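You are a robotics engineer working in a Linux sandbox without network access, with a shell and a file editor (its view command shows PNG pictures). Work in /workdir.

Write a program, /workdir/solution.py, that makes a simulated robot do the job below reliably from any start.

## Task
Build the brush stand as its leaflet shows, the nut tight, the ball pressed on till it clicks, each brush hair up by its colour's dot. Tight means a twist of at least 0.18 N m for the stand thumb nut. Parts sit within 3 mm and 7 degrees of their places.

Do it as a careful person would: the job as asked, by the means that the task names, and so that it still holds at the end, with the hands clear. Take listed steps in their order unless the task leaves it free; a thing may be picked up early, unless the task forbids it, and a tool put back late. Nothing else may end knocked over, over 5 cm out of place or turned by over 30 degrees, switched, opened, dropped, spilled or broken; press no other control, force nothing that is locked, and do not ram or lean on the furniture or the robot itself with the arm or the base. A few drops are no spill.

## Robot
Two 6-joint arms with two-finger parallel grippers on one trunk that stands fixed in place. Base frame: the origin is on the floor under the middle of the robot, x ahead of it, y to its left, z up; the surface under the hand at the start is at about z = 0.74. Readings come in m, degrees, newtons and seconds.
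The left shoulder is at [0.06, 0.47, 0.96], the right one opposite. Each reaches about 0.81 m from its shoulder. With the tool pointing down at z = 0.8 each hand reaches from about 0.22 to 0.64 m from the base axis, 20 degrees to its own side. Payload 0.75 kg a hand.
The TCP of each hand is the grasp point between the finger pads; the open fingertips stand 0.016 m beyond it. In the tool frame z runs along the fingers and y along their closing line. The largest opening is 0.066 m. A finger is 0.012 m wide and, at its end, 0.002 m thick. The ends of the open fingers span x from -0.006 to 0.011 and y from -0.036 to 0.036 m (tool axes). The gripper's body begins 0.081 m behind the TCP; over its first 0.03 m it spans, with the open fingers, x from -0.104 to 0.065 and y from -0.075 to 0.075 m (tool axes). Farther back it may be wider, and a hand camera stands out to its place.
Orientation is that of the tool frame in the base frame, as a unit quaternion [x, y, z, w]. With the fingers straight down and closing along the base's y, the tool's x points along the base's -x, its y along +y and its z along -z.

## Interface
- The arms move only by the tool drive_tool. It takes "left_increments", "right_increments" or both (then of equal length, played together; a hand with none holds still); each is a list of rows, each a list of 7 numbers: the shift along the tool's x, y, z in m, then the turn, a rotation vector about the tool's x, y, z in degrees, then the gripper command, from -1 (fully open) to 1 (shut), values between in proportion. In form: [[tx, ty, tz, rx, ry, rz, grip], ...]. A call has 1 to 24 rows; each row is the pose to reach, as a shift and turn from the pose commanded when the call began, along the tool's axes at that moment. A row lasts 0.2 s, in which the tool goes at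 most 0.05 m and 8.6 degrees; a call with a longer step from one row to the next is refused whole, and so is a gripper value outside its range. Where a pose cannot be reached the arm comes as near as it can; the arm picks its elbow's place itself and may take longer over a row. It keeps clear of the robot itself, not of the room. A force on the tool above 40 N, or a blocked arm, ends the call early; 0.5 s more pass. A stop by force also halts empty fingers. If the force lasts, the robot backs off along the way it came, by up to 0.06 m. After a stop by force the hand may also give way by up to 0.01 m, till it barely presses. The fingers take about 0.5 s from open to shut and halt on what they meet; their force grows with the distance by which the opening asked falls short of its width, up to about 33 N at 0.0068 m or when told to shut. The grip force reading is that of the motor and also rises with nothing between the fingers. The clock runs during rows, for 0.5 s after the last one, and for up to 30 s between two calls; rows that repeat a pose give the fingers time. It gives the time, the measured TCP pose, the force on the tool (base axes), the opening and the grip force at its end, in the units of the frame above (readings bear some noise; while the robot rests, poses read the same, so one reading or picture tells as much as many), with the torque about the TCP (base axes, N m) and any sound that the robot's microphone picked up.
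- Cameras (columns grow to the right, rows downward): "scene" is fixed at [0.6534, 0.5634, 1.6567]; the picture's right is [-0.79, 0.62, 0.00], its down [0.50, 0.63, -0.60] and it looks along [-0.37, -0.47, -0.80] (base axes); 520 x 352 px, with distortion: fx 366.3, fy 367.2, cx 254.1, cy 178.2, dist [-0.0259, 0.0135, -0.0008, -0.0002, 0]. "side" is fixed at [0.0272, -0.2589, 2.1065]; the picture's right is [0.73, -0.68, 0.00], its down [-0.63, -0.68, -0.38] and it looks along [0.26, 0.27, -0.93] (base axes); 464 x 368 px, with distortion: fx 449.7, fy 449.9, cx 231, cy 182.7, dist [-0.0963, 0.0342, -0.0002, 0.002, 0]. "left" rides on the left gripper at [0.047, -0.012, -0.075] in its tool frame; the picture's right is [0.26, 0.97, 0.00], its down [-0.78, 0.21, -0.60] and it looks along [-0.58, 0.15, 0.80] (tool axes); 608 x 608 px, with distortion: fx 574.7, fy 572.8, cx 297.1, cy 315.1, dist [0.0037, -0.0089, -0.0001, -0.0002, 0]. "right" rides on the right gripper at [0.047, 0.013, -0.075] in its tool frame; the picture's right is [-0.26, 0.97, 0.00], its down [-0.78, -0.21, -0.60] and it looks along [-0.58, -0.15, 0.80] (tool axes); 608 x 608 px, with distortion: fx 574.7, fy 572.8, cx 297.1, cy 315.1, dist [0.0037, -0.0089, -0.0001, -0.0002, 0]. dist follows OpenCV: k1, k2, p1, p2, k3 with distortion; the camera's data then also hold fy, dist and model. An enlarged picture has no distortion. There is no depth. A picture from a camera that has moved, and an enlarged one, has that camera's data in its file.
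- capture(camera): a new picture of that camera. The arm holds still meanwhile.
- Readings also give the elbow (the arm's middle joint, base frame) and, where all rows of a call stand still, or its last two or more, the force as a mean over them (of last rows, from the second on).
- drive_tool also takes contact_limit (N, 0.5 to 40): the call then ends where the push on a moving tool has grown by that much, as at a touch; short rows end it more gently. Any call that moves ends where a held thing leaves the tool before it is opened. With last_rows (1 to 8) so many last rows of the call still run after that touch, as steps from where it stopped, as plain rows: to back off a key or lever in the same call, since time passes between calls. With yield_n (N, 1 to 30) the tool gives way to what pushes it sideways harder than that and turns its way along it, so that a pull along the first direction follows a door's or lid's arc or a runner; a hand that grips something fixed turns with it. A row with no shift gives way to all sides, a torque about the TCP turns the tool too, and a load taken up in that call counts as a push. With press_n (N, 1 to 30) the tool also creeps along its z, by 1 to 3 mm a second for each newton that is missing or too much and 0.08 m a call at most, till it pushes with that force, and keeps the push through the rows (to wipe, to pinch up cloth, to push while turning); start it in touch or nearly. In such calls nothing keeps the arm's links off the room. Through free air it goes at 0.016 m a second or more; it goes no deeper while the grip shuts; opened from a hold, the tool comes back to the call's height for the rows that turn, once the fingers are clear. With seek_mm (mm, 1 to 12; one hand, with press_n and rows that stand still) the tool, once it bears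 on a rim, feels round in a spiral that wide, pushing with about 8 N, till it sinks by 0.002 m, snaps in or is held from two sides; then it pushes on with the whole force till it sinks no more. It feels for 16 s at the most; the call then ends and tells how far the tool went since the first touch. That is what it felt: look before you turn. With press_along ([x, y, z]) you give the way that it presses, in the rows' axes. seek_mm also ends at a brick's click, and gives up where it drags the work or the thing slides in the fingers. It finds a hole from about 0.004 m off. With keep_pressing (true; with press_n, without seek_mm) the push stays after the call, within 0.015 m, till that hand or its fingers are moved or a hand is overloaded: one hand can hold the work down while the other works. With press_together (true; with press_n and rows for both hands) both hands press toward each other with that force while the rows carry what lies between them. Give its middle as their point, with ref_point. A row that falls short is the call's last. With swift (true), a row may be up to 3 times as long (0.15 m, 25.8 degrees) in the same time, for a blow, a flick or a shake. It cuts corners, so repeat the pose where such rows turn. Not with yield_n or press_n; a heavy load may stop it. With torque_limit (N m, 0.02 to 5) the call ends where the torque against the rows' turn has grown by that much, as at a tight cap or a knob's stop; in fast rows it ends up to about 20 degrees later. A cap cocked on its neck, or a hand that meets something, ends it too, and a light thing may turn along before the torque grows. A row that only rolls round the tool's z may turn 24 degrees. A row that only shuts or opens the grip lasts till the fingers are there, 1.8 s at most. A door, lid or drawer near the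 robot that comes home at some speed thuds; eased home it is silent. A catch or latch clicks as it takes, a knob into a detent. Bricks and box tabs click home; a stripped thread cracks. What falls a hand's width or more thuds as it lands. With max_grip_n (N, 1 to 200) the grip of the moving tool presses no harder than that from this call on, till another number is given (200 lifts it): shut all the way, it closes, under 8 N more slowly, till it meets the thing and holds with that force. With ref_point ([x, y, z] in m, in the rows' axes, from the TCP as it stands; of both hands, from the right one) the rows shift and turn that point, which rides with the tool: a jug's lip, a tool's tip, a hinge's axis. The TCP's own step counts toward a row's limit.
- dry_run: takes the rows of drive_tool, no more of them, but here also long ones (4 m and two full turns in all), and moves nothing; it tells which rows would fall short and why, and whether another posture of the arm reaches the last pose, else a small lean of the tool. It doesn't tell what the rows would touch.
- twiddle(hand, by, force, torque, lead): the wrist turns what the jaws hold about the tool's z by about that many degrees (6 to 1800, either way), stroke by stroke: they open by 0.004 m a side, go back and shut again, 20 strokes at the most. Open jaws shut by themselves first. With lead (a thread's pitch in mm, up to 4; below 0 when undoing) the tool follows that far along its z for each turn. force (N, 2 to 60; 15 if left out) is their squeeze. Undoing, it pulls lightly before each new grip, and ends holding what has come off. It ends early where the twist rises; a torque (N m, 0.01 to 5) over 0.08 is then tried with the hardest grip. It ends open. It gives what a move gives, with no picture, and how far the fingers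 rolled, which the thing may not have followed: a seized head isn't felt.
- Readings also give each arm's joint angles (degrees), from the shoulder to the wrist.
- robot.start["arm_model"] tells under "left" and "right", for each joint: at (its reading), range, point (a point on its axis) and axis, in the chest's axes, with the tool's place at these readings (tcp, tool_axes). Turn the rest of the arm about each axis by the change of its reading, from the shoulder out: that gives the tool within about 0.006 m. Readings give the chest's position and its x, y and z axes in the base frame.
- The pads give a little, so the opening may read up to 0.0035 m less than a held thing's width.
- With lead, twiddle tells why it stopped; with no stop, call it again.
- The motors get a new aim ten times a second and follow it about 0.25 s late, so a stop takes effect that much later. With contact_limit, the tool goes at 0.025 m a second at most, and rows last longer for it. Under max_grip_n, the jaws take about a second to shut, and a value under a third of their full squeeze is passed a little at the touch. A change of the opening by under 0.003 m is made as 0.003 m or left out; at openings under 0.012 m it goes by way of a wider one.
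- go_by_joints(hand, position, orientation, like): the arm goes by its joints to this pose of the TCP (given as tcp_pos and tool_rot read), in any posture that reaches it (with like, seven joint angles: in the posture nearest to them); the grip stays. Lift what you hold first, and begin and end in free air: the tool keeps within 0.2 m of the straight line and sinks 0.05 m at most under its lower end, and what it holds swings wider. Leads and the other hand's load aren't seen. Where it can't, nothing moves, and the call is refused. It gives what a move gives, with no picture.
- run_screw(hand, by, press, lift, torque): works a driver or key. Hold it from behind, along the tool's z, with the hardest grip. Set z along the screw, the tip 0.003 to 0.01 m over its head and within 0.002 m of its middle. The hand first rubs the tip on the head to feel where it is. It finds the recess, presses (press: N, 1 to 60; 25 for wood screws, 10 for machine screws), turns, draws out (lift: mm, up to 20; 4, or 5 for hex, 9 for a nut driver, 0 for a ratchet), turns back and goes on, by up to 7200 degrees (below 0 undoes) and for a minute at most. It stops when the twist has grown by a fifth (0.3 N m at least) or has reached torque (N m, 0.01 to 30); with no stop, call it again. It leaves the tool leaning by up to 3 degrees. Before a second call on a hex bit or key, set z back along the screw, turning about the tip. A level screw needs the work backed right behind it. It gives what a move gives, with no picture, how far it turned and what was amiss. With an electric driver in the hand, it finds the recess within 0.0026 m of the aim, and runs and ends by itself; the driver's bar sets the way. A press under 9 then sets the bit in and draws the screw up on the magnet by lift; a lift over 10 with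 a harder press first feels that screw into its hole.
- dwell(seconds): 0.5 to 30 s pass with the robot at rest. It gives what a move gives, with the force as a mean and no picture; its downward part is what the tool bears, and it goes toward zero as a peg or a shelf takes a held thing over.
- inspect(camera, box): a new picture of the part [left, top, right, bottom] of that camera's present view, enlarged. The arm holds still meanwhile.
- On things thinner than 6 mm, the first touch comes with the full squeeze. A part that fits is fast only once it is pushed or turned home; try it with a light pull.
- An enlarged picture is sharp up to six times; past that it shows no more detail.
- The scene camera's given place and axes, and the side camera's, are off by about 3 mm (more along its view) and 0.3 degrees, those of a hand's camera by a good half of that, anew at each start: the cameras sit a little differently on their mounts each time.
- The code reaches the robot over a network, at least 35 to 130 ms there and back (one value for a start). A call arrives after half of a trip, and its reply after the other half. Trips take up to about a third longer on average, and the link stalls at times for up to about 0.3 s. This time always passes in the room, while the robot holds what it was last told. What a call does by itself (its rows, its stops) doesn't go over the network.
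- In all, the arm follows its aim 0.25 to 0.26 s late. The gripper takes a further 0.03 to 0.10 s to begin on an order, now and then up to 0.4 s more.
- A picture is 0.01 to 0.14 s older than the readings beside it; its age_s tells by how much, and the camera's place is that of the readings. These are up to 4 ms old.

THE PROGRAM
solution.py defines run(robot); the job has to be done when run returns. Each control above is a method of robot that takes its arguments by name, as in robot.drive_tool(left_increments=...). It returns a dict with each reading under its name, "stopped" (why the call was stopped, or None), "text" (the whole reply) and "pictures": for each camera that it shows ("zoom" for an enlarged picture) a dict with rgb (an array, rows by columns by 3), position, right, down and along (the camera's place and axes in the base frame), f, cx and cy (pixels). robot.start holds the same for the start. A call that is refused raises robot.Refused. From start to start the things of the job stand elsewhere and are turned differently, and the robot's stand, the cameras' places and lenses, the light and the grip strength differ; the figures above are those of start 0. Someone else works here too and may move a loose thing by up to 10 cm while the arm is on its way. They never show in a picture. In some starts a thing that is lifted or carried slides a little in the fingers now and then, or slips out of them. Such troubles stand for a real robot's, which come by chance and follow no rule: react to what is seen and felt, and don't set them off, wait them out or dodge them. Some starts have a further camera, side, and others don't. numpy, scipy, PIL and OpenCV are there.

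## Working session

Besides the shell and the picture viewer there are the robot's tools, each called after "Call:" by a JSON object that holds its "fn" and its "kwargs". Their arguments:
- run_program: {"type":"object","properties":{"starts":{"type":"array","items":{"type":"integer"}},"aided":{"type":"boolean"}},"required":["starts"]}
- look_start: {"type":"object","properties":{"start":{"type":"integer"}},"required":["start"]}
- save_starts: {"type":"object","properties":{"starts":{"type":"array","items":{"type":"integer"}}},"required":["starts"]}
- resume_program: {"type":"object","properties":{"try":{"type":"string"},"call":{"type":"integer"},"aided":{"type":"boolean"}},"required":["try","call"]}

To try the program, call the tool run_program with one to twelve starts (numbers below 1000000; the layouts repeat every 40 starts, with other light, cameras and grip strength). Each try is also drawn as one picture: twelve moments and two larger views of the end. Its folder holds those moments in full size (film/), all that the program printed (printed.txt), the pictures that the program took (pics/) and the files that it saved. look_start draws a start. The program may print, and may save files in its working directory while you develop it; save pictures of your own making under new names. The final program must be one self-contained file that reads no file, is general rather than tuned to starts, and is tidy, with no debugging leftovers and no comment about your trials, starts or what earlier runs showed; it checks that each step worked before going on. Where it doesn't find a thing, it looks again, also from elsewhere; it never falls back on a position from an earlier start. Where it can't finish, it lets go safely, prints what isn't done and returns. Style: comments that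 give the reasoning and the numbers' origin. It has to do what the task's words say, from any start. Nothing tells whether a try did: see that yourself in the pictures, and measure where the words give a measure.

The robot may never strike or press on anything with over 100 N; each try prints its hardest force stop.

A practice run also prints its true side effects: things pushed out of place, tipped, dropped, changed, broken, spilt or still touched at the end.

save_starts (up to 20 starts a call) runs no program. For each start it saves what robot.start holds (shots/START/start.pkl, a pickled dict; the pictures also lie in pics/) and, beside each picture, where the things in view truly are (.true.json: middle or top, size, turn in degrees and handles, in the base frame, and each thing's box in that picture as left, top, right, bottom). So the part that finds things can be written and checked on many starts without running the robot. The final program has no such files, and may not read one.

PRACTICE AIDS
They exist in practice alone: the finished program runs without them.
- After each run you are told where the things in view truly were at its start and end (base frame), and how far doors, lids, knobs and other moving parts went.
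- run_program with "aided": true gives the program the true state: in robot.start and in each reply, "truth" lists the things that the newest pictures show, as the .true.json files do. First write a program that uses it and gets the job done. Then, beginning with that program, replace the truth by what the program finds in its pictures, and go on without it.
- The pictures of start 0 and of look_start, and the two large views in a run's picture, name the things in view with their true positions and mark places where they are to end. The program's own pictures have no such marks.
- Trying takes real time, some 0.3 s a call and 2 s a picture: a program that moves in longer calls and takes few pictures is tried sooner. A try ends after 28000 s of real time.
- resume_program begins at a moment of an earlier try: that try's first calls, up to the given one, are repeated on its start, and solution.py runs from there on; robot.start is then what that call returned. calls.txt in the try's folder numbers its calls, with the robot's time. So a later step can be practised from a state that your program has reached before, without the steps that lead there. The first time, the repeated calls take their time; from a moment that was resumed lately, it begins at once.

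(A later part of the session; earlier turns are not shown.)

```bash
cd /workdir && cat src/c_shapes.py src/d_vision.py
```

```text
# ---------------------------------------------------------------------------
# Shapes: what a thing looks like from anywhere, and the room it takes
# ---------------------------------------------------------------------------

def circle(centre, radius, count, axes=(X, Y)):
    """Points and tangents round a circle."""
    angles = (np.arange(count)[:, None] + 0.5) * 2 * math.pi / count
    outward = np.cos(angles) * axes[0] + np.sin(angles) * axes[1]
    return centre + radius * outward, np.cos(angles) * axes[1] - np.sin(angles) * axes[0]


def line(start, end, count):
    """Points and tangents along a line; the ends are left out, for corners blur."""
    return start + np.linspace(0.12, 0.88, count)[:, None] * (end - start), np.tile(unit(end - start), (count, 1))


def square(half, height):
    return [np.array([x * half, y * half, height]) for x, y in ((1, 1), (-1, 1), (-1, -1), (1, -1))]


def square_edges(half, height, count=10):
    corners = square(half, height)
    return [line(corners[k - 1], corners[k], count) for k in range(4)]


def station(index, radius, height):
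    """One of the eight places round the post; they lie half a step off its flats."""
    return radius * level((22.5 + 45 * index) * DEG) + height * Z


def station_circles(radius, height, size, count=14):
    return [circle(station(k, radius, height), size, count) for k in range(8)]


class Turned:
    """A turned part: its profile as (radius, height) in mm, anticlockwise from below.

    The origin is the middle of its underside. sharp is the stretch of the
    profile that shows clear edges, and marks are further edges on the part.
    A round profile names its sphere (centre height, radius) instead.
    """

    CELL = 0.2 * MM
    BORDER = 15 * MM

    def __init__(self, profile, marks=(), sharp=slice(None), sphere=None):
        self.profile = np.array(profile, float) * MM
        self.sharp = [] if sphere else self.profile[sharp]
        self.sphere = sphere
        self.radius, self.height = self.profile.max(0)
        self.middle = 0.5 * self.height * Z
        self.size = math.hypot(self.radius, self.height / 2)
        rims = [circle(z * Z, r, 72 if r > 20 * MM else 44 if r > 5.5 * MM else 14) for r, z in self.sharp if r > 0]
        self.edges = rims + list(marks)
        rings = np.vstack([np.linspace(a, b, 1 + int(norm(b - a) / (8 * MM)), endpoint=False)
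                           for a, b in zip(self.profile, np.roll(self.profile, -1, axis=0))])
        self.skin = np.vstack([circle(z * Z, r, 4 + int(r / (1.2 * MM)))[0] for r, z in rings])
        columns, rows = ((self.profile.max(0) + [self.BORDER, 2 * self.BORDER]) / self.CELL).astype(int)
        filled = np.zeros((rows, columns), np.uint8)
        cv2.fillPoly(filled, [np.round((self.profile + [0, self.BORDER]) / self.CELL).astype(np.int32)], 1)
        self.depths = self.CELL * (cv2.distanceTransform(1 - filled, cv2.DIST_L2, 5)
                                   - np.maximum(cv2.distanceTransform(filled, cv2.DIST_L2, 5) - 1, 0))

    def distance(self, points):
        """How far points are from the surface; below zero inside."""
        across = np.hypot(points[..., 0], points[..., 1]) / self.CELL
        up = (points[..., 2] + self.BORDER) / self.CELL
        row, column = np.clip(up, 0, len(self.depths) - 1), np.minimum(across, self.depths.shape[1] - 1)
        beyond = self.CELL * np.hypot(across - column, up - row)
        return self.depths[(row + 0.5).astype(int), (column + 0.5).astype(int)] + beyond

    def hides(self, points, eye):
        """Which points this shape hides from the eye."""
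        rays = eye - points
        flat = np.maximum((rays[:, :2] ** 2).sum(1), 1e-12)
        nearest = -(points[:, :2] * rays[:, :2]).sum(1) / flat
        half = np.sqrt(np.maximum(nearest ** 2 + (self.radius ** 2 - (points[:, :2] ** 2).sum(1)) / flat, 0))
        ends = (np.array([[0], [self.height]]) - points[:, 2]) / np.where(rays[:, 2] == 0, 1e-12, rays[:, 2])
        first = np.maximum.reduce([nearest - half, ends.min(0), 0 * half])
        last = np.minimum.reduce([nearest + half, ends.max(0), 0 * half + 1])
        crossing = first < last
        along = first[crossing, None] + np.linspace(0.02, 0.98, 24) * (last - first)[crossing, None]
        samples = points[crossing, None] + along[..., None] * rays[crossing, None]
        crossing[crossing] = (self.distance(samples) < -0.5 * self.CELL).any(1)
        return crossing

    def outline(self, eye):
        """Points and tangents of all edges and limbs as from the eye, and which of them show."""
        edges = list(self.edges)
        if self.sphere:
            centre, radius = self.sphere[0] * Z, self.sphere[1]
            ratio = min(radius / norm(eye - centre), 0.99)
            edges.append(circle(centre + ratio ** 2 * (eye - centre), radius * math.sqrt(1 - ratio ** 2), 90,
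                                swing(Z, eye - centre).T))
        real = [True] * len(edges)
        for (r0, z0), (r1, z1) in zip(self.sharp, self.sharp[1:]):
            if z1 > z0 and r0 > 0 and r1 > 0:
                cosine = (r0 + (r1 - r0) * (eye[2] - z0) / (z1 - z0)) / max(math.hypot(*eye[:2]), 1e-9)
                for sense in (-1, 1):
                    side = level(heading(eye) + sense * math.acos(np.clip(cosine, -1, 1)))
                    count = 30 if z1 - z0 > 50 * MM else 12 if z1 - z0 > 17 * MM else 6 if z1 - z0 > 3.5 * MM else 2
                    edges.append(line(r0 * side + z0 * Z, r1 * side + z1 * Z, count))
                    real.append(abs(cosine) < 0.95)
        points, tangents = (np.vstack(column) for column in zip(*edges))
        return points, tangents, np.repeat(real, [len(edge[0]) for edge in edges]) & ~self.hides(points, eye)


class Block:
    """A box about its middle, as an obstacle."""

    def __init__(self, sides):
        self.half = np.array(sides) / 2
        self.middle = np.zeros(3)
        self.size = norm(self.half)

    def distance(self, points):
        beyond = abs(points) - self.half
        return np.linalg.norm(np.maximum(beyond, 0), axis=-1) + np.minimum(beyond.max(-1), 0)


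class Cluster:
    """The other arm as an obstacle: its balls, thinned out and 15 mm fatter.

    The robot steers clear of itself, which would bend the commanded path.
    """

    middle, size = np.zeros(3), 9.0

    def __init__(self, balls):
        self.balls = np.vstack([balls[balls[:, 3] > 0], balls[balls[:, 3] == 0][::9]])

    def distance(self, points):
        return (cdist(points, self.balls[:, :3]) - self.balls[:, 3]).min(1) - 15 * MM


class Thing:
    """A shape with a name and, once it has been seen, a place."""

    def __init__(self, name, shape, frame=None):
        self.name, self.shape, self.frame = name, shape, frame

    @property
    def middle(self):
        return apply(self.frame, self.shape.middle)

    @property
    def axis(self):
        return self.frame[:3, 2]


# ---------------------------------------------------------------------------
# Pictures, and fitting shapes to their edges
# ---------------------------------------------------------------------------

def camera_pose(picture):
    axes = np.c_[picture["right"], picture["down"], picture["along"]]
    return pose(Rotation.from_matrix(axes).as_matrix(), picture["position"])


def finger_corners(opening, sense, height):
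    """The corners of one finger's cross-section at this height along the tool's z.

    The tip is centred 2.7 mm off the TCP and the finger flares by 0.3 mm per
    mm behind it, as its outline in the hand cameras shows.
    """
    back = FINGER_TIP - height
    half = 5.6 * MM + 0.3 * back
    inner, outer = opening / 2 + 0.02 * back, opening / 2 + 2.7 * MM + 0.31 * back
    return np.array([(FINGER_MIDDLE + x, sense * y, height)
                     for x, y in ((-half, inner), (half, inner), (half, outer), (-half, outer))])


class View:
    """A hand camera's picture with its calibrated pose.

    The lens distorts by about a tenth of a pixel, so it is taken as a pinhole.
    """

    def __init__(self, picture, arm):
        self.rgb = np.ascontiguousarray(picture["rgb"], np.uint8)
        self.focal = np.array([picture["f"], picture.get("fy") or picture["f"]])
        self.centre = np.array([picture["cx"], picture["cy"]])
        self.arm, self.joints, self.opening = arm, arm.joints, arm.opening
        self.reported = camera_pose(picture) @ inverse(arm.mount)
        self.grains = {}
        self.relocate()

    def relocate(self):
        """Take up the arm's latest calibration and blank out its fingers."""
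        self.frame = self.arm.corrected(self.reported, self.joints) @ self.arm.true_mount
        self.eye = self.frame[:3, 3]
        self.free = np.zeros(self.rgb.shape[:2], np.uint8)
        self.free[4:-4, 4:-4] = 1
        # The blanked band round a finger covers the mount's doubt, seen from 0.09 m.
        band = int(2 * self.arm.mount_doubt * self.focal[0] / 0.09)
        for sense in (-1, 1):
            corners = np.vstack([finger_corners(self.opening, sense, z) for z in (FINGER_TIP, -55 * MM)])
            hull = cv2.convexHull(self.pixels(apply(self.frame @ inverse(self.arm.true_mount), corners))
                                  .astype(np.int32))
            cv2.fillPoly(self.free, [hull], 0)
            cv2.polylines(self.free, [hull], True, 0, band)

    def pixels(self, points):
        local = (points - self.eye) @ self.frame[:3, :3]
        return self.centre + self.focal * local[..., :2] / np.maximum(local[..., 2:], 1e-3)

    def rays(self, pixels):
        flat = (np.asarray(pixels, float) - self.centre) / self.focal
        return unit(np.concatenate([flat, np.ones_like(flat[..., :1])], -1) @ self.frame[:3, :3].T)

    def at_height(self, pixels, height):
        rays = self.rays(pixels)
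        return self.eye + rays * (height - self.eye[2]) / np.minimum(rays[..., 2:], -1e-3)

    def scale(self, point):
        """Pixels per metre at this point."""
        return self.focal[0] / max(float((point - self.eye) @ self.frame[:3, 2]), 1e-3)

    def shows(self, pixels):
        return self.at(self.free, pixels) > 0

    def colours(self, pixels):
        return sample(self.rgb, pixels)

    def painted(self, paint):
        """Where the picture, its colour cast taken out, shows this paint."""
        hue, saturation, value = np.moveaxis(hsv(cv2.blur(self.rgb, (3, 3)) * self.arm.balance), -1, 0)
        middle, spread, palest, fullest, darkest, brightest = paint
        return ((abs(wrap(hue - middle, 360)) <= spread) & (palest <= saturation) & (saturation <= fullest)
                & (darkest <= value) & (value <= brightest))

    def at(self, image, pixels):
        limit = np.array(image.shape[1::-1]) - 1
        column, row = np.moveaxis(np.clip(pixels + 0.5, 0, limit).astype(int), -1, 0)
        return image[row, column]

    def edge_directions(self, shrink):
        """At each pixel of the shrunk picture, twice its edge's angle as a complex number up to 1 long."""
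        if shrink not in self.grains:
            small, free = (cv2.resize(image.astype(np.float32), None, fx=1 / shrink, fy=1 / shrink,
                                      interpolation=cv2.INTER_AREA) for image in (self.rgb, self.free))
            slopes = (cv2.Sobel(small, -1, 1, 0) + 1j * cv2.Sobel(small, -1, 0, 1)) / 8
            # Faint and strong edges count alike, once well above the grain.
            field = (slopes ** 2).sum(2) / ((abs(slopes) ** 2).sum(2) + 6.0 ** 2) * (free > 0.9)
            self.grains[shrink] = gaussian_filter(field.astype(np.complex64), 0.7)
        return self.grains[shrink]

    def outline(self, shape, frame, others=()):
        """The shape's visible edge points: in space, in the picture, and their normals there."""
        points, tangents, shown = shape.outline(apply(inverse(frame), self.eye))
        points, tangents = apply(frame, points[shown]), tangents[shown] @ frame[:3, :3].T
        pixels = self.pixels(points)
        shown = self.shows(pixels)
        for other in others:
            back = inverse(other.frame)
            shown &= ~other.shape.hides(apply(back, points), apply(back, self.eye))
        along = unit(self.pixels(points + 0.1 * MM * tangents) - pixels)
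        return points[shown], pixels[shown], np.c_[-along[shown, 1], along[shown, 0]]


def hsv(rgb):
    """Hue in degrees, saturation and value from 0 to 1, for colours in the last axis."""
    rgb = np.asarray(rgb, np.float32)
    return cv2.cvtColor(rgb.reshape(1, -1, 3) / 255, cv2.COLOR_RGB2HSV).reshape(rgb.shape)


def sample(image, pixels):
    """The image's values between its pixels."""
    limit = np.array(image.shape[1::-1]) - 1.001
    pixels = np.clip(pixels, 0, limit)
    whole = pixels.astype(int)
    x, y = whole[..., 0], whole[..., 1]
    u, v = (pixels - whole)[..., :1], (pixels - whole)[..., 1:]
    return ((image[y, x] * (1 - u) + image[y, x + 1] * u) * (1 - v)
            + (image[y + 1, x] * (1 - u) + image[y + 1, x + 1] * u) * v)


def edge_offsets(view, pixels, normals, reach):
    """How far along its normal each point finds an edge, and how clear that is (0 to 1)."""
    steps = np.arange(-reach - 2, reach + 3)
    across = pixels[:, None] + steps[:, None] * normals[:, None]
    tangents = np.c_[normals[:, 1], -normals[:, 0]][:, None]
    profile = sum(view.colours(across + shift * tangents) for shift in (-1.3, 0, 1.3)) / 3
    slope = np.linalg.norm(profile[:, 2:] - profile[:, :-2], axis=2) / 2
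    before, here, after = slope[:, :-2], slope[:, 1:-1], slope[:, 2:]
    # Grain makes slopes of up to about 2 levels a pixel; a ripple beside a
    # far stronger edge is the camera's sharpening.
    peak = (here >= before) & (here > after) & (here > 2.0) & view.shows(across[:, 2:-2])
    peak &= here > 0.35 * cv2.dilate(slope, np.ones((1, 7)))[:, 1:-1]
    clearness = peak * here / (here + 6.0)
    best = np.argmax(clearness * np.exp(-0.5 * (steps[2:-2] / (0.8 * reach)) ** 2), axis=1)
    before, here, after, clearness = (a[np.arange(len(best)), best] for a in (before, here, after, clearness))
    return best - reach + 0.5 * (after - before) / np.maximum(2 * here - before - after, 1e-6), clearness


def match(shape, frame, view, reach, others=(), normal=None):
    """Slide a guess by up to reach to where its outline best matches the picture: (score, frame).

    It slides in the plane with this normal, or else across the line of sight.
    """
    middle = apply(frame, shape.middle)
    _, pixels, normals = view.outline(shape, frame, others)
    # About 25 pixels to the radius forgive a guess that is a few per cent or degrees out.
    shrink = max(1, round(view.scale(middle) * min(max(shape.radius, 10 * MM), 22 * MM) / 25))
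    field = view.edge_directions(shrink)
    steps = int(min(reach * view.scale(middle) / shrink, 70)) + 1
    scores = np.zeros((2 * steps + 1,) * 2)
    padded = np.pad(field, steps + 1)
    for (x, y), phase in zip(((pixels + 0.5) / shrink).astype(int) + 1, (normals[:, 0] - 1j * normals[:, 1]) ** 2):
        scores += (padded[y:y + 2 * steps + 1, x:x + 2 * steps + 1] * phase).real
    offset = (np.array(np.unravel_index(scores.argmax(), scores.shape)[::-1]) - steps) * shrink
    ray = view.rays(view.pixels(middle) + offset)
    normal = ray if normal is None else normal
    moved = view.eye + ray * ((middle - view.eye) @ normal) / (ray @ normal)
    return scores.max() / max(len(pixels), 40), shifted(frame, moved - middle)


class Fit:
    """A shape's pose fitted to the edges in one or more views.

    doubt is the guess's standard deviation: three shifts and three turns
    along the given axes, about the given pivot in the shape. support tells
    what share of the visible outline lies on an edge.
    """

    def __init__(self, shape, guess, views, doubt, others=(), axes=None, pivot=None, reach=6):
        pivot = shape.middle if pivot is None else pivot
        spin = np.kron(np.eye(2), np.eye(3) if axes is None else axes)
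        prior = spin @ np.diag(np.asarray(doubt, float) ** -2) @ spin.T
        start = here = guess @ pose(position=pivot)
        for width in (reach, reach, 0.7 * reach, 0.5 * reach, 0.35 * reach, 2, 2, 2):
            width = max(2, round(width))
            slopes, offsets, clearness = self.measure(shape, here, pivot, views, others, width)
            moved, step = difference(here, start), np.zeros(6)
            for tolerance in (0.7 * width, 0.45 * width, 0.3 * width):
                misses = offsets - slopes @ step
                # An edge point is good to about half a pixel.
                weights = clearness / (1 + (misses / tolerance) ** 2) ** 2 / 0.5 ** 2
                self.information = slopes.T @ (slopes * weights[:, None]) + prior
                step = np.linalg.solve(self.information, slopes.T @ (weights * offsets) - prior @ moved)
            here = nudged(here, step)
        self.frame = here @ pose(position=-pivot)
        self.count = len(offsets)
        self.hits = float((np.minimum(2 * clearness, 1) * (abs(offsets - slopes @ step) < 1.0)).sum())
        self.support = self.hits / max(self.count, 20)

    @staticmethod
    def measure(shape, here, pivot, views, others, width):
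        rows = [(np.zeros((0, 6)), np.zeros(0), np.zeros(0))]
        for view in views:
            points, pixels, normals = view.outline(shape, here @ pose(position=-pivot), others)
            if len(points):
                depth = (points - view.eye) @ view.frame[:3, 2]
                local = np.c_[normals * view.focal, -(normals * (pixels - view.centre)).sum(1)] / depth[:, None]
                slope = local @ view.frame[:3, :3].T
                offsets, clearness = edge_offsets(view, pixels, normals, width)
                rows.append((np.c_[slope, np.cross(points - here[:3, 3], slope)],
                             np.where(clearness > 0, offsets, 0), clearness))
        return (np.concatenate(column) for column in zip(*rows))
```

```bash
cd /workdir && cat src/e_arm.py
```

```text
# ---------------------------------------------------------------------------
# One arm: where it truly is, and moving it there without touching anything
# ---------------------------------------------------------------------------

# How far the readings may be out, as standard deviations: six joint zeros, the
# shoulder's place (3) and lean (2), the camera's place (3) and turn (3) on the hand.
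ERROR_SIZES = np.r_[[0.4 * DEG] * 3, [2 * DEG] * 3, [4 * MM] * 3, [0.5 * DEG] * 2, [1.5 * MM] * 3, [0.15 * DEG] * 3]
# A joint rests off its command by a sag per N m of weight, and stops short of
# it by a friction band (both from commands against readings in free air).
SAG = np.array([0, 0.165, 0.1, 0.75, 0.3, 0.7]) * DEG
BAND = np.array([0.08, 0.3, 0.3, 0.16, 0.19, 0.18]) * DEG
BAND_PER_LOAD = np.array([0, 0.065, 0.03, 0, 0, 0]) * DEG


class Trouble(Exception):
    """A step did not work; it may be tried again."""


@functools.lru_cache(maxsize=None)
def hand_balls(opening_mm, sign):
    """The hand as balls (x, y, z, radius) in the tool's frame, from pictures of it by the other hand."""
    balls = [(x, y, -86, 17) for x in (-11, 7) for y in range(-64, 65, 16)]
    balls += [(0, 0, -115, 36), (0, 0, -150, 32), (0, 0, -180, 32), (0, 0, -205, 32)]
    balls += [(-38, 0, -114, 15), (-68, 0, -120, 28), (-90, 0, -112, 28)]
    balls += [(35, -8 * sign, -90, 9), (54, -13 * sign, -82, 14)]
    balls += [(x, sense * (opening_mm / 2 + 14), -64, 14) for x in (-13, 3, 19) for sense in (-1, 1)]
    balls = list(np.array(balls) * MM)
    for sense, height in itertools.product((-1, 1), (16, 13, 9, 5, 0, -5, -11, -17, -24, -31, -39, -47, -55)):
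        corners = finger_corners(opening_mm * MM, sense, height * MM)
        for start, end in zip(corners, np.roll(corners, 1, axis=0)):
            count = math.ceil(norm(end - start) / (7 * MM))
            balls += [(*point, 0) for point in np.linspace(start, end, count, endpoint=False)]
    return np.array(balls)


def gap(balls, things):
    """The least distance from these balls to those things."""
    least = 1.0
    for thing in things:
        local = (balls[:, :3] - thing.frame[:3, 3]) @ thing.frame[:3, :3]
        near = ((local - thing.shape.middle) ** 2).sum(1) < (thing.shape.size + balls[:, 3] + min(least, 0.03)) ** 2
        if near.any():
            least = min(least, (thing.shape.distance(local[near]) - balls[near, 3]).min())
    return least


class Arm:
    def __init__(self, robot, side, obstacles):
        self.robot, self.side, self.obstacles = robot, side, obstacles
        self.sign = 1 if side == "left" else -1
        self.senses = np.array([-self.sign, 1, 1, -self.sign, 1, -self.sign])
        start = robot.start
        self.shoulder = np.round(np.add(start["chest position"], start["arm_model"][side]["point"][1]), 3)
        self.set_errors(np.zeros(len(ERROR_SIZES)))
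        self.sounds = ""
        self.read(start)
        self.mount = inverse(self.reported) @ camera_pose(start["pictures"][side])
        self.mount_doubt = 4 * MM
        self.balance = np.ones(3, np.float32)
        self.other = None
        self.grip = -1.0
        self.load, self.in_hand = None, None
        self.command, self.aim, self.trend = self.joints, self.joints, np.zeros(6)
        self.command_known = False

    # -- where the arm is

    def read(self, reply):
        self.reported = pose(Rotation.from_quat(reply[f"{self.side}_tool_rot"]).as_matrix(),
                             reply[f"{self.side}_tcp_pos"])
        self.joints = np.delete(reply[f"{self.side}_joint angles"], 2) * DEG * self.senses
        self.opening = reply[f"{self.side}_grip_width"]
        self.force = np.array(reply[f"{self.side}_wrist_force"])
        self.moment = np.array(reply[f"{self.side}_moment"])
        self.reply = reply

    def set_errors(self, errors):
        self.errors = errors
        self.base = pose(turn([*errors[9:11], 0]), self.shoulder + errors[6:9])

    def nominal(self, joints):
        return shifted(links(joints)[0], self.shoulder)

    def forward(self, joints):
        return self.base @ links(joints + self.errors[:6])[0]

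    def corrected(self, reported, joints):
        """The true pose for a reported one; the pose reading is finer than the joints'."""
        return self.forward(joints) @ inverse(self.nominal(joints)) @ reported

    @property
    def tool(self):
        return self.corrected(self.reported, self.joints)

    @property
    def true_mount(self):
        return nudged(self.mount, self.errors[11:])

    # -- planning

    def solutions(self, tool):
        return [joints - self.errors[:6] for joints in postures(inverse(self.base) @ tool)]

    def reach(self, tool, near=None):
        """The posture for a pose, nearest to near or else least twisted; None if there is none."""
        near = np.zeros(6) if near is None else near
        return min(self.solutions(tool), key=lambda joints: abs(joints - near).sum(), default=None)

    def straight(self, joints, goal, step=5 * MM):
        """Postures along the straight way from these joints to a pose; None if the arm can't follow it."""
        start = self.forward(joints)
        move = difference(goal, start)
        count = max(1, math.ceil(max(norm(move[:3]), 0.1 * norm(move[3:])) / step))
        path = [joints]
        for k in range(1, count + 1):
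            path.append(self.reach(nudged(start, move * k / count), path[-1]))
            # A jump means that the wrist flips or passes its straight, singular posture.
            if path[-1] is None or abs(path[-1] - path[-2]).max() > 4 * DEG + 1.2 * DEG * step / MM:
                return None
        return path[1:]

    def looking(self, target, distance, azimuth, tilt, roll=0.0, row=-0.22):
        """The pose that shows the target in the upper part of the picture, clear of the fingers."""
        rotation = tool_axes(azimuth, tilt, roll)
        return pose(rotation, target - rotation @ apply(self.mount, distance * unit(np.array([0, row, 1.0]))))

    def balls(self, joints, opening=None, carried=None):
        """Arm, hand and what it carries (a shape and its pose in the hand) as balls in the room."""
        tool, elbow, wrist, _ = links(joints + self.errors[:6])
        hand = hand_balls(round((self.opening if opening is None else opening) / MM), self.sign)
        if carried:
            hand = np.vstack([hand, np.pad(apply(carried[1], carried[0].skin), ((0, 0), (0, 1)))])
        limbs = np.vstack([np.linspace(0 * elbow, elbow, 6), np.linspace(elbow, wrist, 10)])
        points = apply(self.base, np.vstack([apply(tool, hand[:, :3]), limbs]))
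        return np.c_[points, np.r_[hand[:, 3], [0.045] * 6, [0.032] * 10]]

    def surroundings(self, ignore=()):
        """All that the arm must keep off, the other arm included."""
        other = self.other.balls(self.other.joints, carried=self.other.carried)
        things = [thing for thing in self.obstacles() if thing not in (self.load, self.other.load, *ignore)]
        return things + [Thing("other arm", Cluster(other), np.eye(4))]

    @property
    def carried(self):
        return (self.load.shape, self.in_hand) if self.load else None

    def route(self, goal):
        """Corners of a free way to a posture: direct, or with the shoulder raised, or by chance corners."""
        things, start = self.surroundings(), self.joints

        def room(joints):
            return gap(self.balls(joints, carried=self.carried), things)

        ends = [(self.forward(joints), room(joints)) for joints in (start, goal)]

        @functools.lru_cache(maxsize=None)
        def free(a, b):
            a, b = np.array(a), np.array(b)
            count = 2 + int(abs(b - a) @ (0.6, 0.6, 0.45, 0.2, 0.22, 0.12) / 0.015)
            for joints in np.linspace(a, b, count)[np.argsort(np.arange(count) % 5, kind="stable")]:
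                # Lagging joints stray by a centimetre, so keep 2 cm, but less where an end is that tight.
                tool = self.forward(joints)
                need = min(0.02, *(there - MM + 0.15 * norm(tool[:3, 3] - end[:3, 3]) for end, there in ends))
                if room(joints) < need:
                    return False
            return True

        lifts = [np.array(lift) * DEG for lift in ((0, 0, 0, 0, 0, 0), (0, -7, 0, 0, 0, 0), (0, -14, 8, 0, 0, 0),
                                                   (0, -22, 4, 0, 0, 0), (0, -38, 18, 0, 0, 0))]
        ways = [[start + lifts[a], goal + lifts[b]] for a, b in sorted(itertools.product(range(5), repeat=2), key=sum)]
        chance = np.random.default_rng(0)
        for first, last in ways * 8:
            ways.append([first, (first + last) / 2 + lifts[2] + chance.normal(0, 20 * DEG, 6), last])
        for way in ways:
            corners = [start, *(np.clip(joints, LOWEST, HIGHEST) for joints in way), goal]
            if all(free(tuple(a), tuple(b)) for a, b in zip(corners, corners[1:])):
                return corners[1:]
        raise Trouble(f"no free way for the {self.side} arm")

    # -- moving

    def synchronise(self):
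        """Rows count from the last command, which a stop leaves unknown; an absolute move sets it anew."""
        joints = self.joints - SAG * gravity_torques(self.joints)
        goal = self.nominal(joints)
        self.read(self.robot.go_by_joints(hand=self.side, position=goal[:3, 3].tolist(),
                                          orientation=Rotation.from_matrix(goal[:3, :3]).as_quat().tolist(),
                                          like=np.insert(joints * self.senses / DEG, 2, 0).tolist()))
        self.command, self.aim, self.command_known = joints, self.joints, True

    def follow(self, path, pace=1.0, rest=2, **options):
        """Drive through these postures, leading each joint by its sag and friction. False if stopped."""
        commands = [self.command]
        for joints in path:
            step = joints - self.aim
            self.trend = np.where(abs(step) > 0.02 * DEG, np.sign(step), self.trend)
            self.aim = joints
            load = gravity_torques(joints)
            goal = joints - SAG * load + self.trend * (BAND + BAND_PER_LOAD * abs(load))
            commands += self.rows_between(commands[-1], goal, pace)
        return self.send(commands[1:] + commands[-1:] * rest, **options)

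    def rows_between(self, start, goal, pace):
        """A joint move cut into rows that keep under a row's 0.05 m and 8.6 degrees."""
        count = 1
        while True:
            rows = np.linspace(start, goal, count + 1)
            poses = [self.nominal(joints) for joints in rows]
            steps = np.linalg.norm(np.reshape([difference(a, b) for a, b in zip(poses, poses[1:])], (-1, 2, 3)), axis=2)
            excess = max(*steps.max(0) / (0.04, 8 * DEG), abs(goal - start).max() / count / (14 * DEG)) / pace
            if excess <= 1:
                return list(rows[1:])
            count = math.ceil(count * excess)

    def send(self, commands, **options):
        for first in range(0, len(commands), 24):
            batch = commands[first:first + 24]
            back = inverse(self.nominal(self.command))
            steps = [back @ self.nominal(joints) for joints in batch]
            rows = [[*step[:3, 3].tolist(), *(turn_vector(step) / DEG).tolist(), self.grip] for step in steps]
            reply = self.robot.drive_tool(**{f"{self.side}_increments": rows}, **options)
            self.read(reply)
            if reply["stopped"]:
                self.command, self.aim, self.command_known = self.joints, self.joints, False
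                return False
            self.command = batch[-1]
        return True

    def travel(self, goal):
        """Go to a posture through free air."""
        if not self.command_known:
            self.synchronise()
        if not self.follow(self.route(goal), pace=0.8):
            raise Trouble(f"the {self.side} arm was stopped on its way")

    def slide(self, goal, step=5 * MM, **options):
        """Go straight to a pose, a step to a row. False if stopped."""
        path = self.straight(self.aim, goal, step)
        if path is None:
            raise Trouble(f"the {self.side} arm can't go straight there")
        return self.follow(path, **options)

    def park(self):
        """Draw back in front of the own shoulder, out of the other arm's way."""
        self.travel(self.reach(pose(tool_axes(0, 0), self.shoulder + (0.2, 0, 0.12))))

    def open(self, width=WIDEST):
        self.grip = float(1 - 2 * width / WIDEST)
        self.send([self.command] * 2)

    def shut(self, force=200):
        self.grip = 1.0
        self.send([self.command] * 4, max_grip_n=force)

    # -- looking

    def look(self):
        return View(self.robot.capture(camera=self.side)["pictures"][self.side], self)

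    def look_closely(self, point, radius):
        """An enlarged picture of a ball of this radius about the point."""
        picture = self.robot.start["pictures"][self.side]
        width = picture["rgb"].shape[1]
        local = apply(inverse(self.tool @ self.true_mount), point)
        scale = picture["f"] / max(local[2], 0.02)
        # Six times is as much as the camera resolves.
        half = int(np.clip(radius * scale, width / 12, width / 2))
        x, y = np.clip(local[:2] * scale + (picture["cx"], picture["cy"]), half, width - half).astype(int).tolist()
        reply = self.robot.inspect(camera=self.side, box=[x - half, y - half, x + half, y + half])
        return View(reply["pictures"]["zoom"], self)
```

```bash
cd /workdir && cat src/f_kit.py src/g_finding.py dev/t_log.py dev/t3.py dev/all.py dev/t_foot.py
```

```text
# ---------------------------------------------------------------------------
# The kit. Sizes are in mm, measured in enlarged pictures from several sides.
# ---------------------------------------------------------------------------

TABLE = 0.740
MAT = TABLE + 12 * MM
ROD_TOP = 146 * MM
POST_SHOULDER = 115 * MM
PITCH = 1 * MM
HOLE_RING = 40 * MM
RACK_HEIGHT = 35 * MM

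# The dots, anticlockwise from above as on the leaflet.
COLOURS = ("white", "black", "purple", "blue", "green", "yellow", "orange", "red")
# A paint is: hue and its spread (degrees), least and most saturation, least and most value.
PAINTS = {
    "white": (0, 180, 0.0, 0.13, 0.62, 2.0),
    "black": (0, 180, 0.0, 0.50, 0.0, 0.33),
    "purple": (270, 22, 0.35, 1.0, 0.15, 2.0),
    "blue": (222, 22, 0.40, 1.0, 0.15, 2.0),
    "green": (125, 30, 0.35, 1.0, 0.15, 2.0),
    "yellow": (52, 11, 0.58, 1.0, 0.35, 2.0),
    "orange": (26, 12, 0.66, 1.0, 0.45, 2.0),
    "red": (0, 12, 0.50, 1.0, 0.28, 2.0),
    "brown": (18, 20, 0.22, 0.85, 0.08, 0.85),
    "brass": (45, 14, 0.45, 1.0, 0.20, 2.0),
    "wood": (40, 20, 0.20, 0.68, 0.35, 2.0),
    "mat": (175, 70, 0.035, 0.32, 0.22, 0.92),
}


class Part(Thing):
    """A loose part.

    width is its diameter where it is gripped, and floor the height in it down
    to which the fingertips go. slants are the angles between the fingers and
    its axis at which it can be fitted, best first. rests are the leans of its
    axis at which it comes to rest. A reversible part fits either way up, and a
    keyed one has a square hole.
    """

    def __init__(self, name, shape, paint, width, floor, slants, rests=(0,), reversible=False, keyed=False):
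        super().__init__(name, shape)
        self.paint, self.width, self.floor = PAINTS[paint], width * MM, floor * MM
        self.slants, self.rests = np.array(slants) * DEG, np.array(rests) * DEG
        self.reversible, self.keyed = reversible, keyed
        self.seat = None
        self.fitted = False


def foot_shape():
    # The white dot is a mere outline and the rim is rounded, so neither gives a clear edge.
    dots = station_circles(65 * MM, 14.2 * MM, 6.9 * MM, 24)[1:]
    post = [line(a, b, 24) for a, b in zip(square(5 * MM, 14 * MM), square(5 * MM, POST_SHOULDER))]
    return Turned([(0, 0), (76, 0), (76, 14), (4.9, 14), (4.9, 115), (2.9, 118), (2.9, 145), (2, 146), (0, 146)],
                  dots + post, slice(5, None))


def hubbed(rim, height, marks=()):
    """A dish or disc round the hub that they all have, with its square hole."""
    profile = [(5, 0), *rim, (12.5, rim[-1][1]), (12.5, height), (5, height)]
    return Turned(profile, square_edges(5.25 * MM, height * MM) + list(marks), slice(1, -1))


def tube(outer, inner, height):
    return Turned([(inner, 0), (outer, 0), (outer, height), (inner, height)])


def ball_shape(radius=12.0, centre=10.0):
    angles = np.linspace(-math.asin(centre / radius), math.pi / 2, 20)
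    round_part = np.c_[radius * np.cos(angles), centre + radius * np.sin(angles)]
    flat = [circle(0 * Z, round_part[0, 0] * MM, 30), circle(0 * Z, 3 * MM, 30)]
    return Turned([(0, 10), (3, 10), (3, 0), *round_part], flat, sphere=(centre * MM, radius * MM))


def brush_shape(ferrule):
    """All handles taper alike; the ferrule starts where the length of the hair leaves room."""
    return Turned([(0, 0), (2.0, 0.5), (3.4, 35), (4.2, 60), (4.7, 82), (5.0, 104), (4.8, ferrule - 20),
                   (3.7, ferrule), (3.7, 175), (0, 190)], sharp=slice(0, 8))


def stack_parts():
    """What goes on the post, in the leaflet's order, each seated on the one before."""
    nut = Turned([(3.35, 0), (7.5, 0), (7.5, 5), (13, 5), (13, 13), (12, 14), (3.35, 14)])
    parts = [
        Part("drip dish", hubbed([(54, 0), (56, 8), (53.5, 8), (51, 3)], 16),
             "white", 25, 5.5, (50, 55, 45), keyed=True),
        Part("short sleeve", tube(11.5, 7.55, 14), "black", 23, 3, (48, 55, 42), (0, 90, 35), reversible=True),
        Part("socket disc", hubbed([(50, 0), (50, 11)], 23, station_circles(HOLE_RING, 11 * MM, 5.15 * MM)),
             "wood", 25, 13.5, (32, 25, 40, 50), keyed=True),
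        Part("long sleeve", tube(11.5, 7.55, 34), "black", 23, 16, (25, 15, 35, 45, 55), (0, 90, 35), reversible=True),
        Part("guide disc", hubbed([(50, 0), (50, 5.2), (49.3, 6)], 18, station_circles(HOLE_RING, 6 * MM, 5.7 * MM)),
             "brown", 25, 8.5, (25, 15, 35, 45, 55), keyed=True),
        Part("washer", tube(11, 3.5, 3), "red", 22, -3, (10, 18, 26, 35), reversible=True),
        Part("thumb nut", nut, "brass", 26, 3, (10, 18, 26, 35), (0, 180, 90, 42)),
        Part("ball", ball_shape(), "brown", 24, 3, (10, 18, 26, 35, 45, 55)),
    ]
    height = 14 * MM
    for part in parts:
        part.seat = pose(position=height * Z)
        height += part.shape.height
    return parts


def brush_parts():
    ferrules = dict(white=137, black=134.5, purple=142, blue=145.5, green=139.5, yellow=144, orange=148, red=151.5)
    brushes = [Part(f"{colour} brush", brush_shape(ferrules[colour]), colour, 10, 100, (55, 45, 65, 78, 88), (91,))
               for colour in COLOURS]
    for index, brush in enumerate(brushes):
        # The sockets' floor is 3 mm above the underside of their disc, which sits at 44 mm.
        brush.seat = pose(position=station(index, HOLE_RING, 47 * MM))
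    return brushes


# ---------------------------------------------------------------------------
# Finding things
# ---------------------------------------------------------------------------

def find_dots(view):
    """The coloured dots that show on white ground: (place on the foot, pixel, ground's colour)."""
    least = view.rgb.min(2)
    ground = cv2.morphologyEx(least, cv2.MORPH_CLOSE, np.ones((51, 51)))
    spots = ((least < 0.68 * ground) & (view.free > 0)).astype(np.uint8)
    dots = []
    for outline in cv2.findContours(spots, cv2.RETR_LIST, cv2.CHAIN_APPROX_NONE)[0]:
        if len(outline) < 16:
            continue
        centre, sides, _ = cv2.fitEllipse(outline)
        size = max(sides) / view.scale(view.at_height(centre, MAT + 14 * MM))
        if not 9 * MM < size < 18 * MM or cv2.contourArea(outline) < 0.92 * math.pi * sides[0] * sides[1] / 4:
            continue
        white = np.median(view.colours(centre + 1.4 * (outline[:, 0] - centre)), axis=0)
        hue, saturation, _ = hsv(255 * view.colours(np.array(centre)) / np.maximum(white, 1))
        if hsv(white)[1] < 0.42:
            index = 1 if saturation < 0.25 else min(range(2, 8), key=lambda k: abs(wrap(hue - PAINTS[COLOURS[k]][0], 360)))
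            dots.append((station(index, 65 * MM, 14 * MM), centre, white))
    return dots


def find_foot(shape, view):
    """A fit of the foot in one view, begun from its dots, and the colour of its white; or None."""
    dots = find_dots(view)
    if len(dots) < 4:
        return None
    places, pixels, whites = (np.array(column) for column in zip(*dots))
    seen = view.at_height(pixels, MAT + 14 * MM)
    guesses = []
    for a, b in itertools.combinations(range(len(dots)), 2):
        rotation = about_z(heading(seen[a] - seen[b]) - heading(places[a] - places[b]))
        frame = pose(rotation, (seen[a] + seen[b] - rotation @ (places[a] + places[b])) / 2)
        guesses.append((frame, np.linalg.norm(apply(frame, places) - seen, axis=1) < 14 * MM))
    frame, good = max(guesses, key=lambda guess: guess[1].sum())
    if good.sum() < 4:
        return None
    doubt = np.array([0.03] * 3 + [3 * DEG] * 3)

    def misfit(step):
        return np.r_[(view.pixels(apply(nudged(frame, step * doubt), places[good])) - pixels[good]).ravel(), step]

    fit = Fit(shape, nudged(frame, least_squares(misfit, np.zeros(6)).x * doubt), [view], doubt, pivot=0 * Z, reach=4)
    return (fit, np.median(whites[good], axis=0)) if fit.support > 0.55 else None


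class Sighting:
    """The foot as one picture shows it, for calibrating that picture's arm."""

    def __init__(self, view, fit, white):
        self.view, self.white, self.frame = view, white, fit.frame
        self.from_camera = inverse(view.frame) @ fit.frame
        lever = np.eye(6)
        lever[:3, 3:] = np.cross(np.eye(3), fit.frame[:3, 3] - view.eye).T
        # Readings are steady to 0.1 mm and about a milliradian.
        noise = lever @ np.diag([0.12 * MM] * 3 + [0.0007] * 3) ** 2 @ lever.T
        self.weight = np.linalg.inv(np.linalg.cholesky(np.linalg.inv(fit.information) + noise))

    def misfit(self, foot):
        arm = self.view.arm
        seen = arm.corrected(self.view.reported, self.view.joints) @ arm.true_mount @ self.from_camera
        return self.weight @ difference(seen, foot)


def calibrate(arms, sightings):
    """Set the arms' errors so that all sightings agree on one level foot: (its pose, each one's misfit)."""
    def foot(values):
        return pose(about_z(values[2]), (values[0], values[1], MAT))

    def misfit(values):
        for arm, errors in zip(arms, values[3:].reshape(len(arms), -1)):
            arm.set_errors(errors * ERROR_SIZES)
        return np.concatenate([values[3:]] + [sighting.misfit(foot(values)) for sighting in sightings])

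    last = sightings[-1].frame
    guess = np.concatenate([last[:2, 3], [heading(last[:, 0])]] + [arm.errors / ERROR_SIZES for arm in arms])
    values = least_squares(misfit, guess, method="lm", xtol=1e-4).x
    return foot(values), np.linalg.norm(misfit(values)[len(values) - 3:].reshape(-1, 6), axis=1)


def resting(shape, rotation, middle, support):
    """The pose of a shape so turned, with its middle over this point, standing on that height."""
    frame = pose(rotation, middle) @ pose(position=-shape.middle)
    return shifted(frame, (support - apply(frame, shape.skin)[:, 2].min()) * Z)


def rest_turns(part, step):
    """The ways in which a part may be turned when at rest."""
    for lean in part.rests:
        span = 90 if part.keyed else 1 if lean % math.pi == 0 else 180 if part.reversible and lean > 1 else 360
        for azimuth in range(0, span, step):
            yield about_z(azimuth * DEG) @ about_y(lean)


def likeness(part, frame, view, painted):
    """How well a pose explains a view, from 0 to about 1; None if the view doesn't show that place."""
    hull = cv2.convexHull(view.pixels(apply(frame, part.shape.skin)).astype(np.float32))[:, 0]
    rim = np.vstack([np.linspace(a, b, 1 + int(min(norm(b - a), 300) / 3), endpoint=False)
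                     for a, b in zip(hull, np.roll(hull, 1, axis=0))])
    if view.shows(rim).mean() < 0.7:
        return None
    middle = rim.mean(0)
    inside = np.mean([view.at(painted, middle + share * (rim - middle)) for share in (0.5, 0.68, 0.86)])
    outside = view.at(painted, middle + 1.25 * (rim - middle)).mean()
    return match(part.shape, frame, view, 2 * MM)[0] * 2 * (0.3 + 0.7 * inside) * (1 - 0.5 * outside)


def find_part(part, views):
    """Where a part may lie, going by these views: (likeness, pose), best first."""
    shape, found = part.shape, []
    masks = [view.painted(part.paint) for view in views]
    for view, painted in zip(views, masks):
        size = int(shape.radius * view.scale(view.at_height(view.centre * (1, 0.6), MAT))) + 1
        density = cv2.blur((painted * view.free).astype(np.float32), (size, size))
        # A patch counts for less where the same paint goes on all round it.
        density -= 0.7 * cv2.blur(painted.astype(np.float32), (4 * size, 4 * size))
        for _ in range(6):
            _, best, _, pixel = cv2.minMaxLoc(density)
            if best < 0.38:
                break
            cv2.circle(density, pixel, int(1.4 * size), 0, -1)
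            guesses = []
            for rotation, support in itertools.product(rest_turns(part, 15), (MAT, TABLE, MAT + 8 * MM)):
                height = apply(resting(shape, rotation, Z, support), shape.middle)[2]
                guess = resting(shape, rotation, view.at_height(pixel, height), support)
                guesses.append(match(shape, guess, view, 0.8 * shape.size, normal=Z))
            for score, frame in sorted(guesses, key=lambda guess: -guess[0])[:3]:
                if score > 0.12:
                    frame = match(shape, frame, view, 3 * MM, normal=Z)[1]
                    scores = [s for v, m in zip(views, masks) if (s := likeness(part, frame, v, m)) is not None]
                    found.append((sum(scores) / (len(scores) + 0.4), frame))
    return sorted(found, key=lambda candidate: -candidate[0])


import time, pickle
_OUT=[]
def say(*a):
    s=' '.join(np.array2string(np.asarray(x),precision=4,suppress_small=True,max_line_width=200) if isinstance(x,np.ndarray) else ('%.4f'%x if isinstance(x,float) else str(x)) for x in a)
    _OUT.append('[%d] '%Log.n+s)
class Log:
    n=0
    def __init__(s, robot):
        s.r=robot; s.log=[]; s.start=robot.start; s.Refused=robot.Refused
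        s.log.append(('start',{},s.strip(robot.start)))
    def strip(s,r):
        r=dict(r); r['pictures']={c:{k:v for k,v in p.items() if k!='rgb'} for c,p in r.get('pictures',{}).items()}; r['call']=Log.n
        return r
    def __getattr__(s,n):
        def f(**k):
            Log.n+=1
            t=time.time(); r=getattr(s.r,n)(**k); rr=s.strip(r); rr['real']=time.time()-t; s.log.append((n,k,rr))
            if r.get('stopped'): say('STOPPED',n,r['stopped'])
            return r
        return f
    def note(s,**k): s.log.append(('note',k,{}))
    def save(s):
        pickle.dump(s.log,open('log.pkl','wb')); open('out.txt','w').write('\n'.join(_OUT)+'\n')
def truth(robot,name):
    return [t for t in robot.start['truth'] if name in t['name']][0]
def run(robot):
    robot=Log(robot)
    try: main(robot)
    finally: robot.save()
_f=Arm.follow
def _follow(self,*a,**k):
    r=_f(self,*a,**k); self.robot.note(side=self.side, command=self.command.copy(), aim=self.aim.copy(), trend=self.trend.copy(), joints=self.joints.copy(), reported=self.reported.copy()); return r
Arm.follow=_follow
def main(robot):
    things=[Thing('all',Block((1.0,1.6,.2)),pose(position=(.65,0,.845)))]
    L,R=arms=[Arm(robot,s,lambda:things) for s in ('left','right')]; L.other,R.other=R,L
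    for A in arms: A.park()
    sight=[]; rng=np.random.default_rng(0)
    for A,ys in ((L,(.5,.3,.1)),(R,(-.4,-.22,-.04))):
        for k,y in enumerate(ys):
            for x in (.28,.55)[::(-1)**k]:
                p=np.array([x,y,MAT])
                q=next(q for t in range(-15,50,10) if (q:=A.reach(A.looking(p,.42,heading(p-A.shoulder),t*DEG))) is not None)
                A.travel(q); v=A.look(); f=find_foot(v)
                if f: sight.append((v,f))
        say(len(sight))
        foot,res=calibrate(arms,sight); p=foot[:3,3]+.04*Z; C=[]
        S=A.surroundings()
        for i in range(400):
            q=A.reach(A.looking(p,rng.uniform(.22,.34),heading(p-A.shoulder)+rng.uniform(-50,50)*DEG,rng.uniform(0,50)*DEG,rng.uniform(-60,60)*DEG,row=-.1))
            if q is not None and gap(A.balls(q),S)>.02: C.append(q)
        C=np.array(C); pick=[A.joints]
        for i in range(8): pick.append(C[cdist(C*(3,3,2,1,1,1),np.array(pick)*(3,3,2,1,1,1)).min(1).argmax()])
        for q in sorted(pick[1:],key=lambda q:q[3]):
            A.travel(q); v=A.look(); f=find_foot(v); say((q/DEG).round(),f and f.support)
            if f: sight.append((v,f))
        A.park()
    foot,res=calibrate(arms,sight); say(foot[:3,3],res.std(0),L.errors*1e3,R.errors*1e3)
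    pickle.dump(({a.side:a.errors for a in arms},foot),open('cal.pkl','wb'))
    off=foot[:3,3]-truth(robot,'foot')['centre']; off[2]=0
    things[:]=[Thing('mat',Block((1.0,1.6,.1)),pose(position=(.65,0,.735))),Thing('leaf',Block((.1,.5,.5)),pose(position=foot[:3,3]+(.24,0,0)))]
    for t in robot.start['truth']:
        if 'brush' in t['name']: things.append(Thing('b',Block((.02,.02,t['size'][2])),pose(position=t['centre']+off)))
    def looks(A,p,rad,dist,specs,name):
        for da,tilt in specs:
            for d in (1,1.3,1.7,2.2):
                q=A.reach(A.looking(p,dist*d,heading(p-A.shoulder)+da*DEG,tilt*DEG))
                if q is not None and gap(A.balls(q),A.surroundings())>.01:
                    try: A.travel(q)
                    except Trouble as e: say(e); continue
                    robot.note(name=name,at=p); A.look_closely(p,rad); break
    for t in robot.start['truth']:
        if 'brush' not in t['name']:
            r=max(t['size'])*.6+.004
            looks(L if t['centre'][1]>-.1 else R,t['centre']+off,r,.1+r,((0,-5),(40,25),(-40,45)),t['name'])
    looks(L,foot[:3,3]+.125*Z,.028,.12,((0,15),(30,65),(-30,50)),'rod')
    L.park()
    for t in robot.start['truth']:
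        if 'handled' in t['name'] and t['name'].split('-')[0] in ('blue','yellow','green'):
            for h in (-.045,.045): looks(R,t['centre']+off+h*Z,.06,.17,((-35,45),(35,45)),t['name'])
import off,glob
off.load(*sorted(f[9:] for f in glob.glob('/workdir/src/[c-z]_*.py')))
from off import *
def calibrated(d):
    V,arms,log=views_of(d); e,foot=pickle.load(open(d+'/cal.pkl','rb'))
    for k in arms: arms[k].set_errors(e[k]); arms[k].mount_doubt=2*MM
    for v in V: v.relocate()
    return V,arms,log,foot
TABLE=0.740; MAT=0.752
COLOURS = ("white", "black", "purple", "blue", "green", "yellow", "orange", "red")
HUES = {"red": 0, "orange": 26, "yellow": 48, "green": 124, "blue": 224, "purple": 266}
FOOT = Turned([(0, 0), (76, 0), (76, 14), (4.9, 14), (4.9, 115), (2.9, 118), (2.9, 145), (2, 146), (0, 146)],
              station_circles(65 * MM, 14.2 * MM, 6.9 * MM, 24)[1:]
              + [line(a, b, 24) for a, b in zip(square(5 * MM, 14 * MM), square(5 * MM, 115 * MM))], slice(5, None))

def hsv(rgb):
    """Hue (degrees), saturation and value (0 to 1) of colours in the last axis."""
    rgb=np.asarray(rgb,np.float32)
    return cv2.cvtColor(rgb.reshape(-1,1,3)/255,cv2.COLOR_RGB2HSV).reshape(rgb.shape)

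def find_dots(view):
    least = view.rgb.min(2)
    ground = cv2.morphologyEx(least, cv2.MORPH_CLOSE, np.ones((51, 51)))
    found = []
    for outline in cv2.findContours(((least < 0.68 * ground) & (view.free > 0)).astype(np.uint8), cv2.RETR_LIST, cv2.CHAIN_APPROX_NONE)[0]:
        if len(outline) < 16: continue
        centre, sides, _ = cv2.fitEllipse(outline)
        size = max(sides) / view.scale(view.at_height(centre, MAT + 14 * MM))
        if not 9 * MM < size < 18 * MM or cv2.contourArea(outline) < 0.92 * math.pi * sides[0] * sides[1] / 4: continue
        white = np.median(view.colours(centre + 1.4 * (outline[:, 0] - centre)), axis=0)
        hue, saturation, value = hsv(255 * view.colours(np.array(centre)) / np.maximum(white, 1))
        if hsv(white)[1] < 0.42:
            colour = "black" if saturation < 0.25 else min(HUES, key=lambda name: abs(wrap(hue - HUES[name], 360)))
            found.append((station(COLOURS.index(colour), 65 * MM, 14 * MM), centre))
    return found

def find_foot(view):
    dots = find_dots(view)
    if len(dots) < 4: return None
    places, pixels = (np.array(column) for column in zip(*dots))
    seen = view.at_height(pixels, MAT + 14 * MM)
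    frames=[]
    for a, b in itertools.combinations(range(len(dots)), 2):
        rotation = about_z(heading(seen[a] - seen[b]) - heading(places[a] - places[b]))
        frames.append(pose(rotation, (seen[a] + seen[b] - rotation @ (places[a] + places[b])) / 2))
    agree = [np.linalg.norm(apply(frame, places) - seen, axis=1) < 14 * MM for frame in frames]
    frame, good = max(zip(frames, agree), key=lambda pair: pair[1].sum())
    if good.sum() < 4: return None
    doubt = np.array([0.03] * 3 + [3 * DEG] * 3)
    step = least_squares(lambda x: np.r_[(view.pixels(apply(nudged(frame, x * doubt), places[good])) - pixels[good]).ravel(), x], np.zeros(6)).x
    fit = Fit(FOOT, nudged(frame, step * doubt), [view], doubt, reach=4, pivot=np.zeros(3))
    return fit if fit.support > 0.5 else None

def calibrate(arms, sightings):
    terms = []
    for view, fit in sightings:
        lever = np.eye(6)
        lever[:3, 3:] = np.cross(np.eye(3), fit.frame[:3, 3] - view.eye).T
        noise = lever @ np.diag([0.12 * MM] * 3 + [0.0007] * 3) ** 2 @ lever.T
        terms.append((view, inverse(view.frame) @ fit.frame, np.linalg.inv(np.linalg.cholesky(np.linalg.inv(fit.information) + noise))))
    def place(x): return pose(about_z(x[2]), (x[0], x[1], MAT))
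    def misfit(x):
        for arm, errors in zip(arms, x[3:].reshape(len(arms), -1)): arm.set_errors(errors * ERROR_SIZES)
        return np.concatenate([x[3:]] + [weight @ difference(view.arm.corrected(view.reported, view.joints) @ view.arm.true_mount @ seen, place(x)) for view, seen, weight in terms])
    last = sightings[-1][1].frame
    o = least_squares(misfit, np.concatenate([last[:2, 3], [heading(last[:, 0])]] + [arm.errors / ERROR_SIZES for arm in arms]), method='lm', xtol=1e-4)
    return place(o.x), misfit(o.x)[len(o.x)-3:].reshape(-1,6)
```

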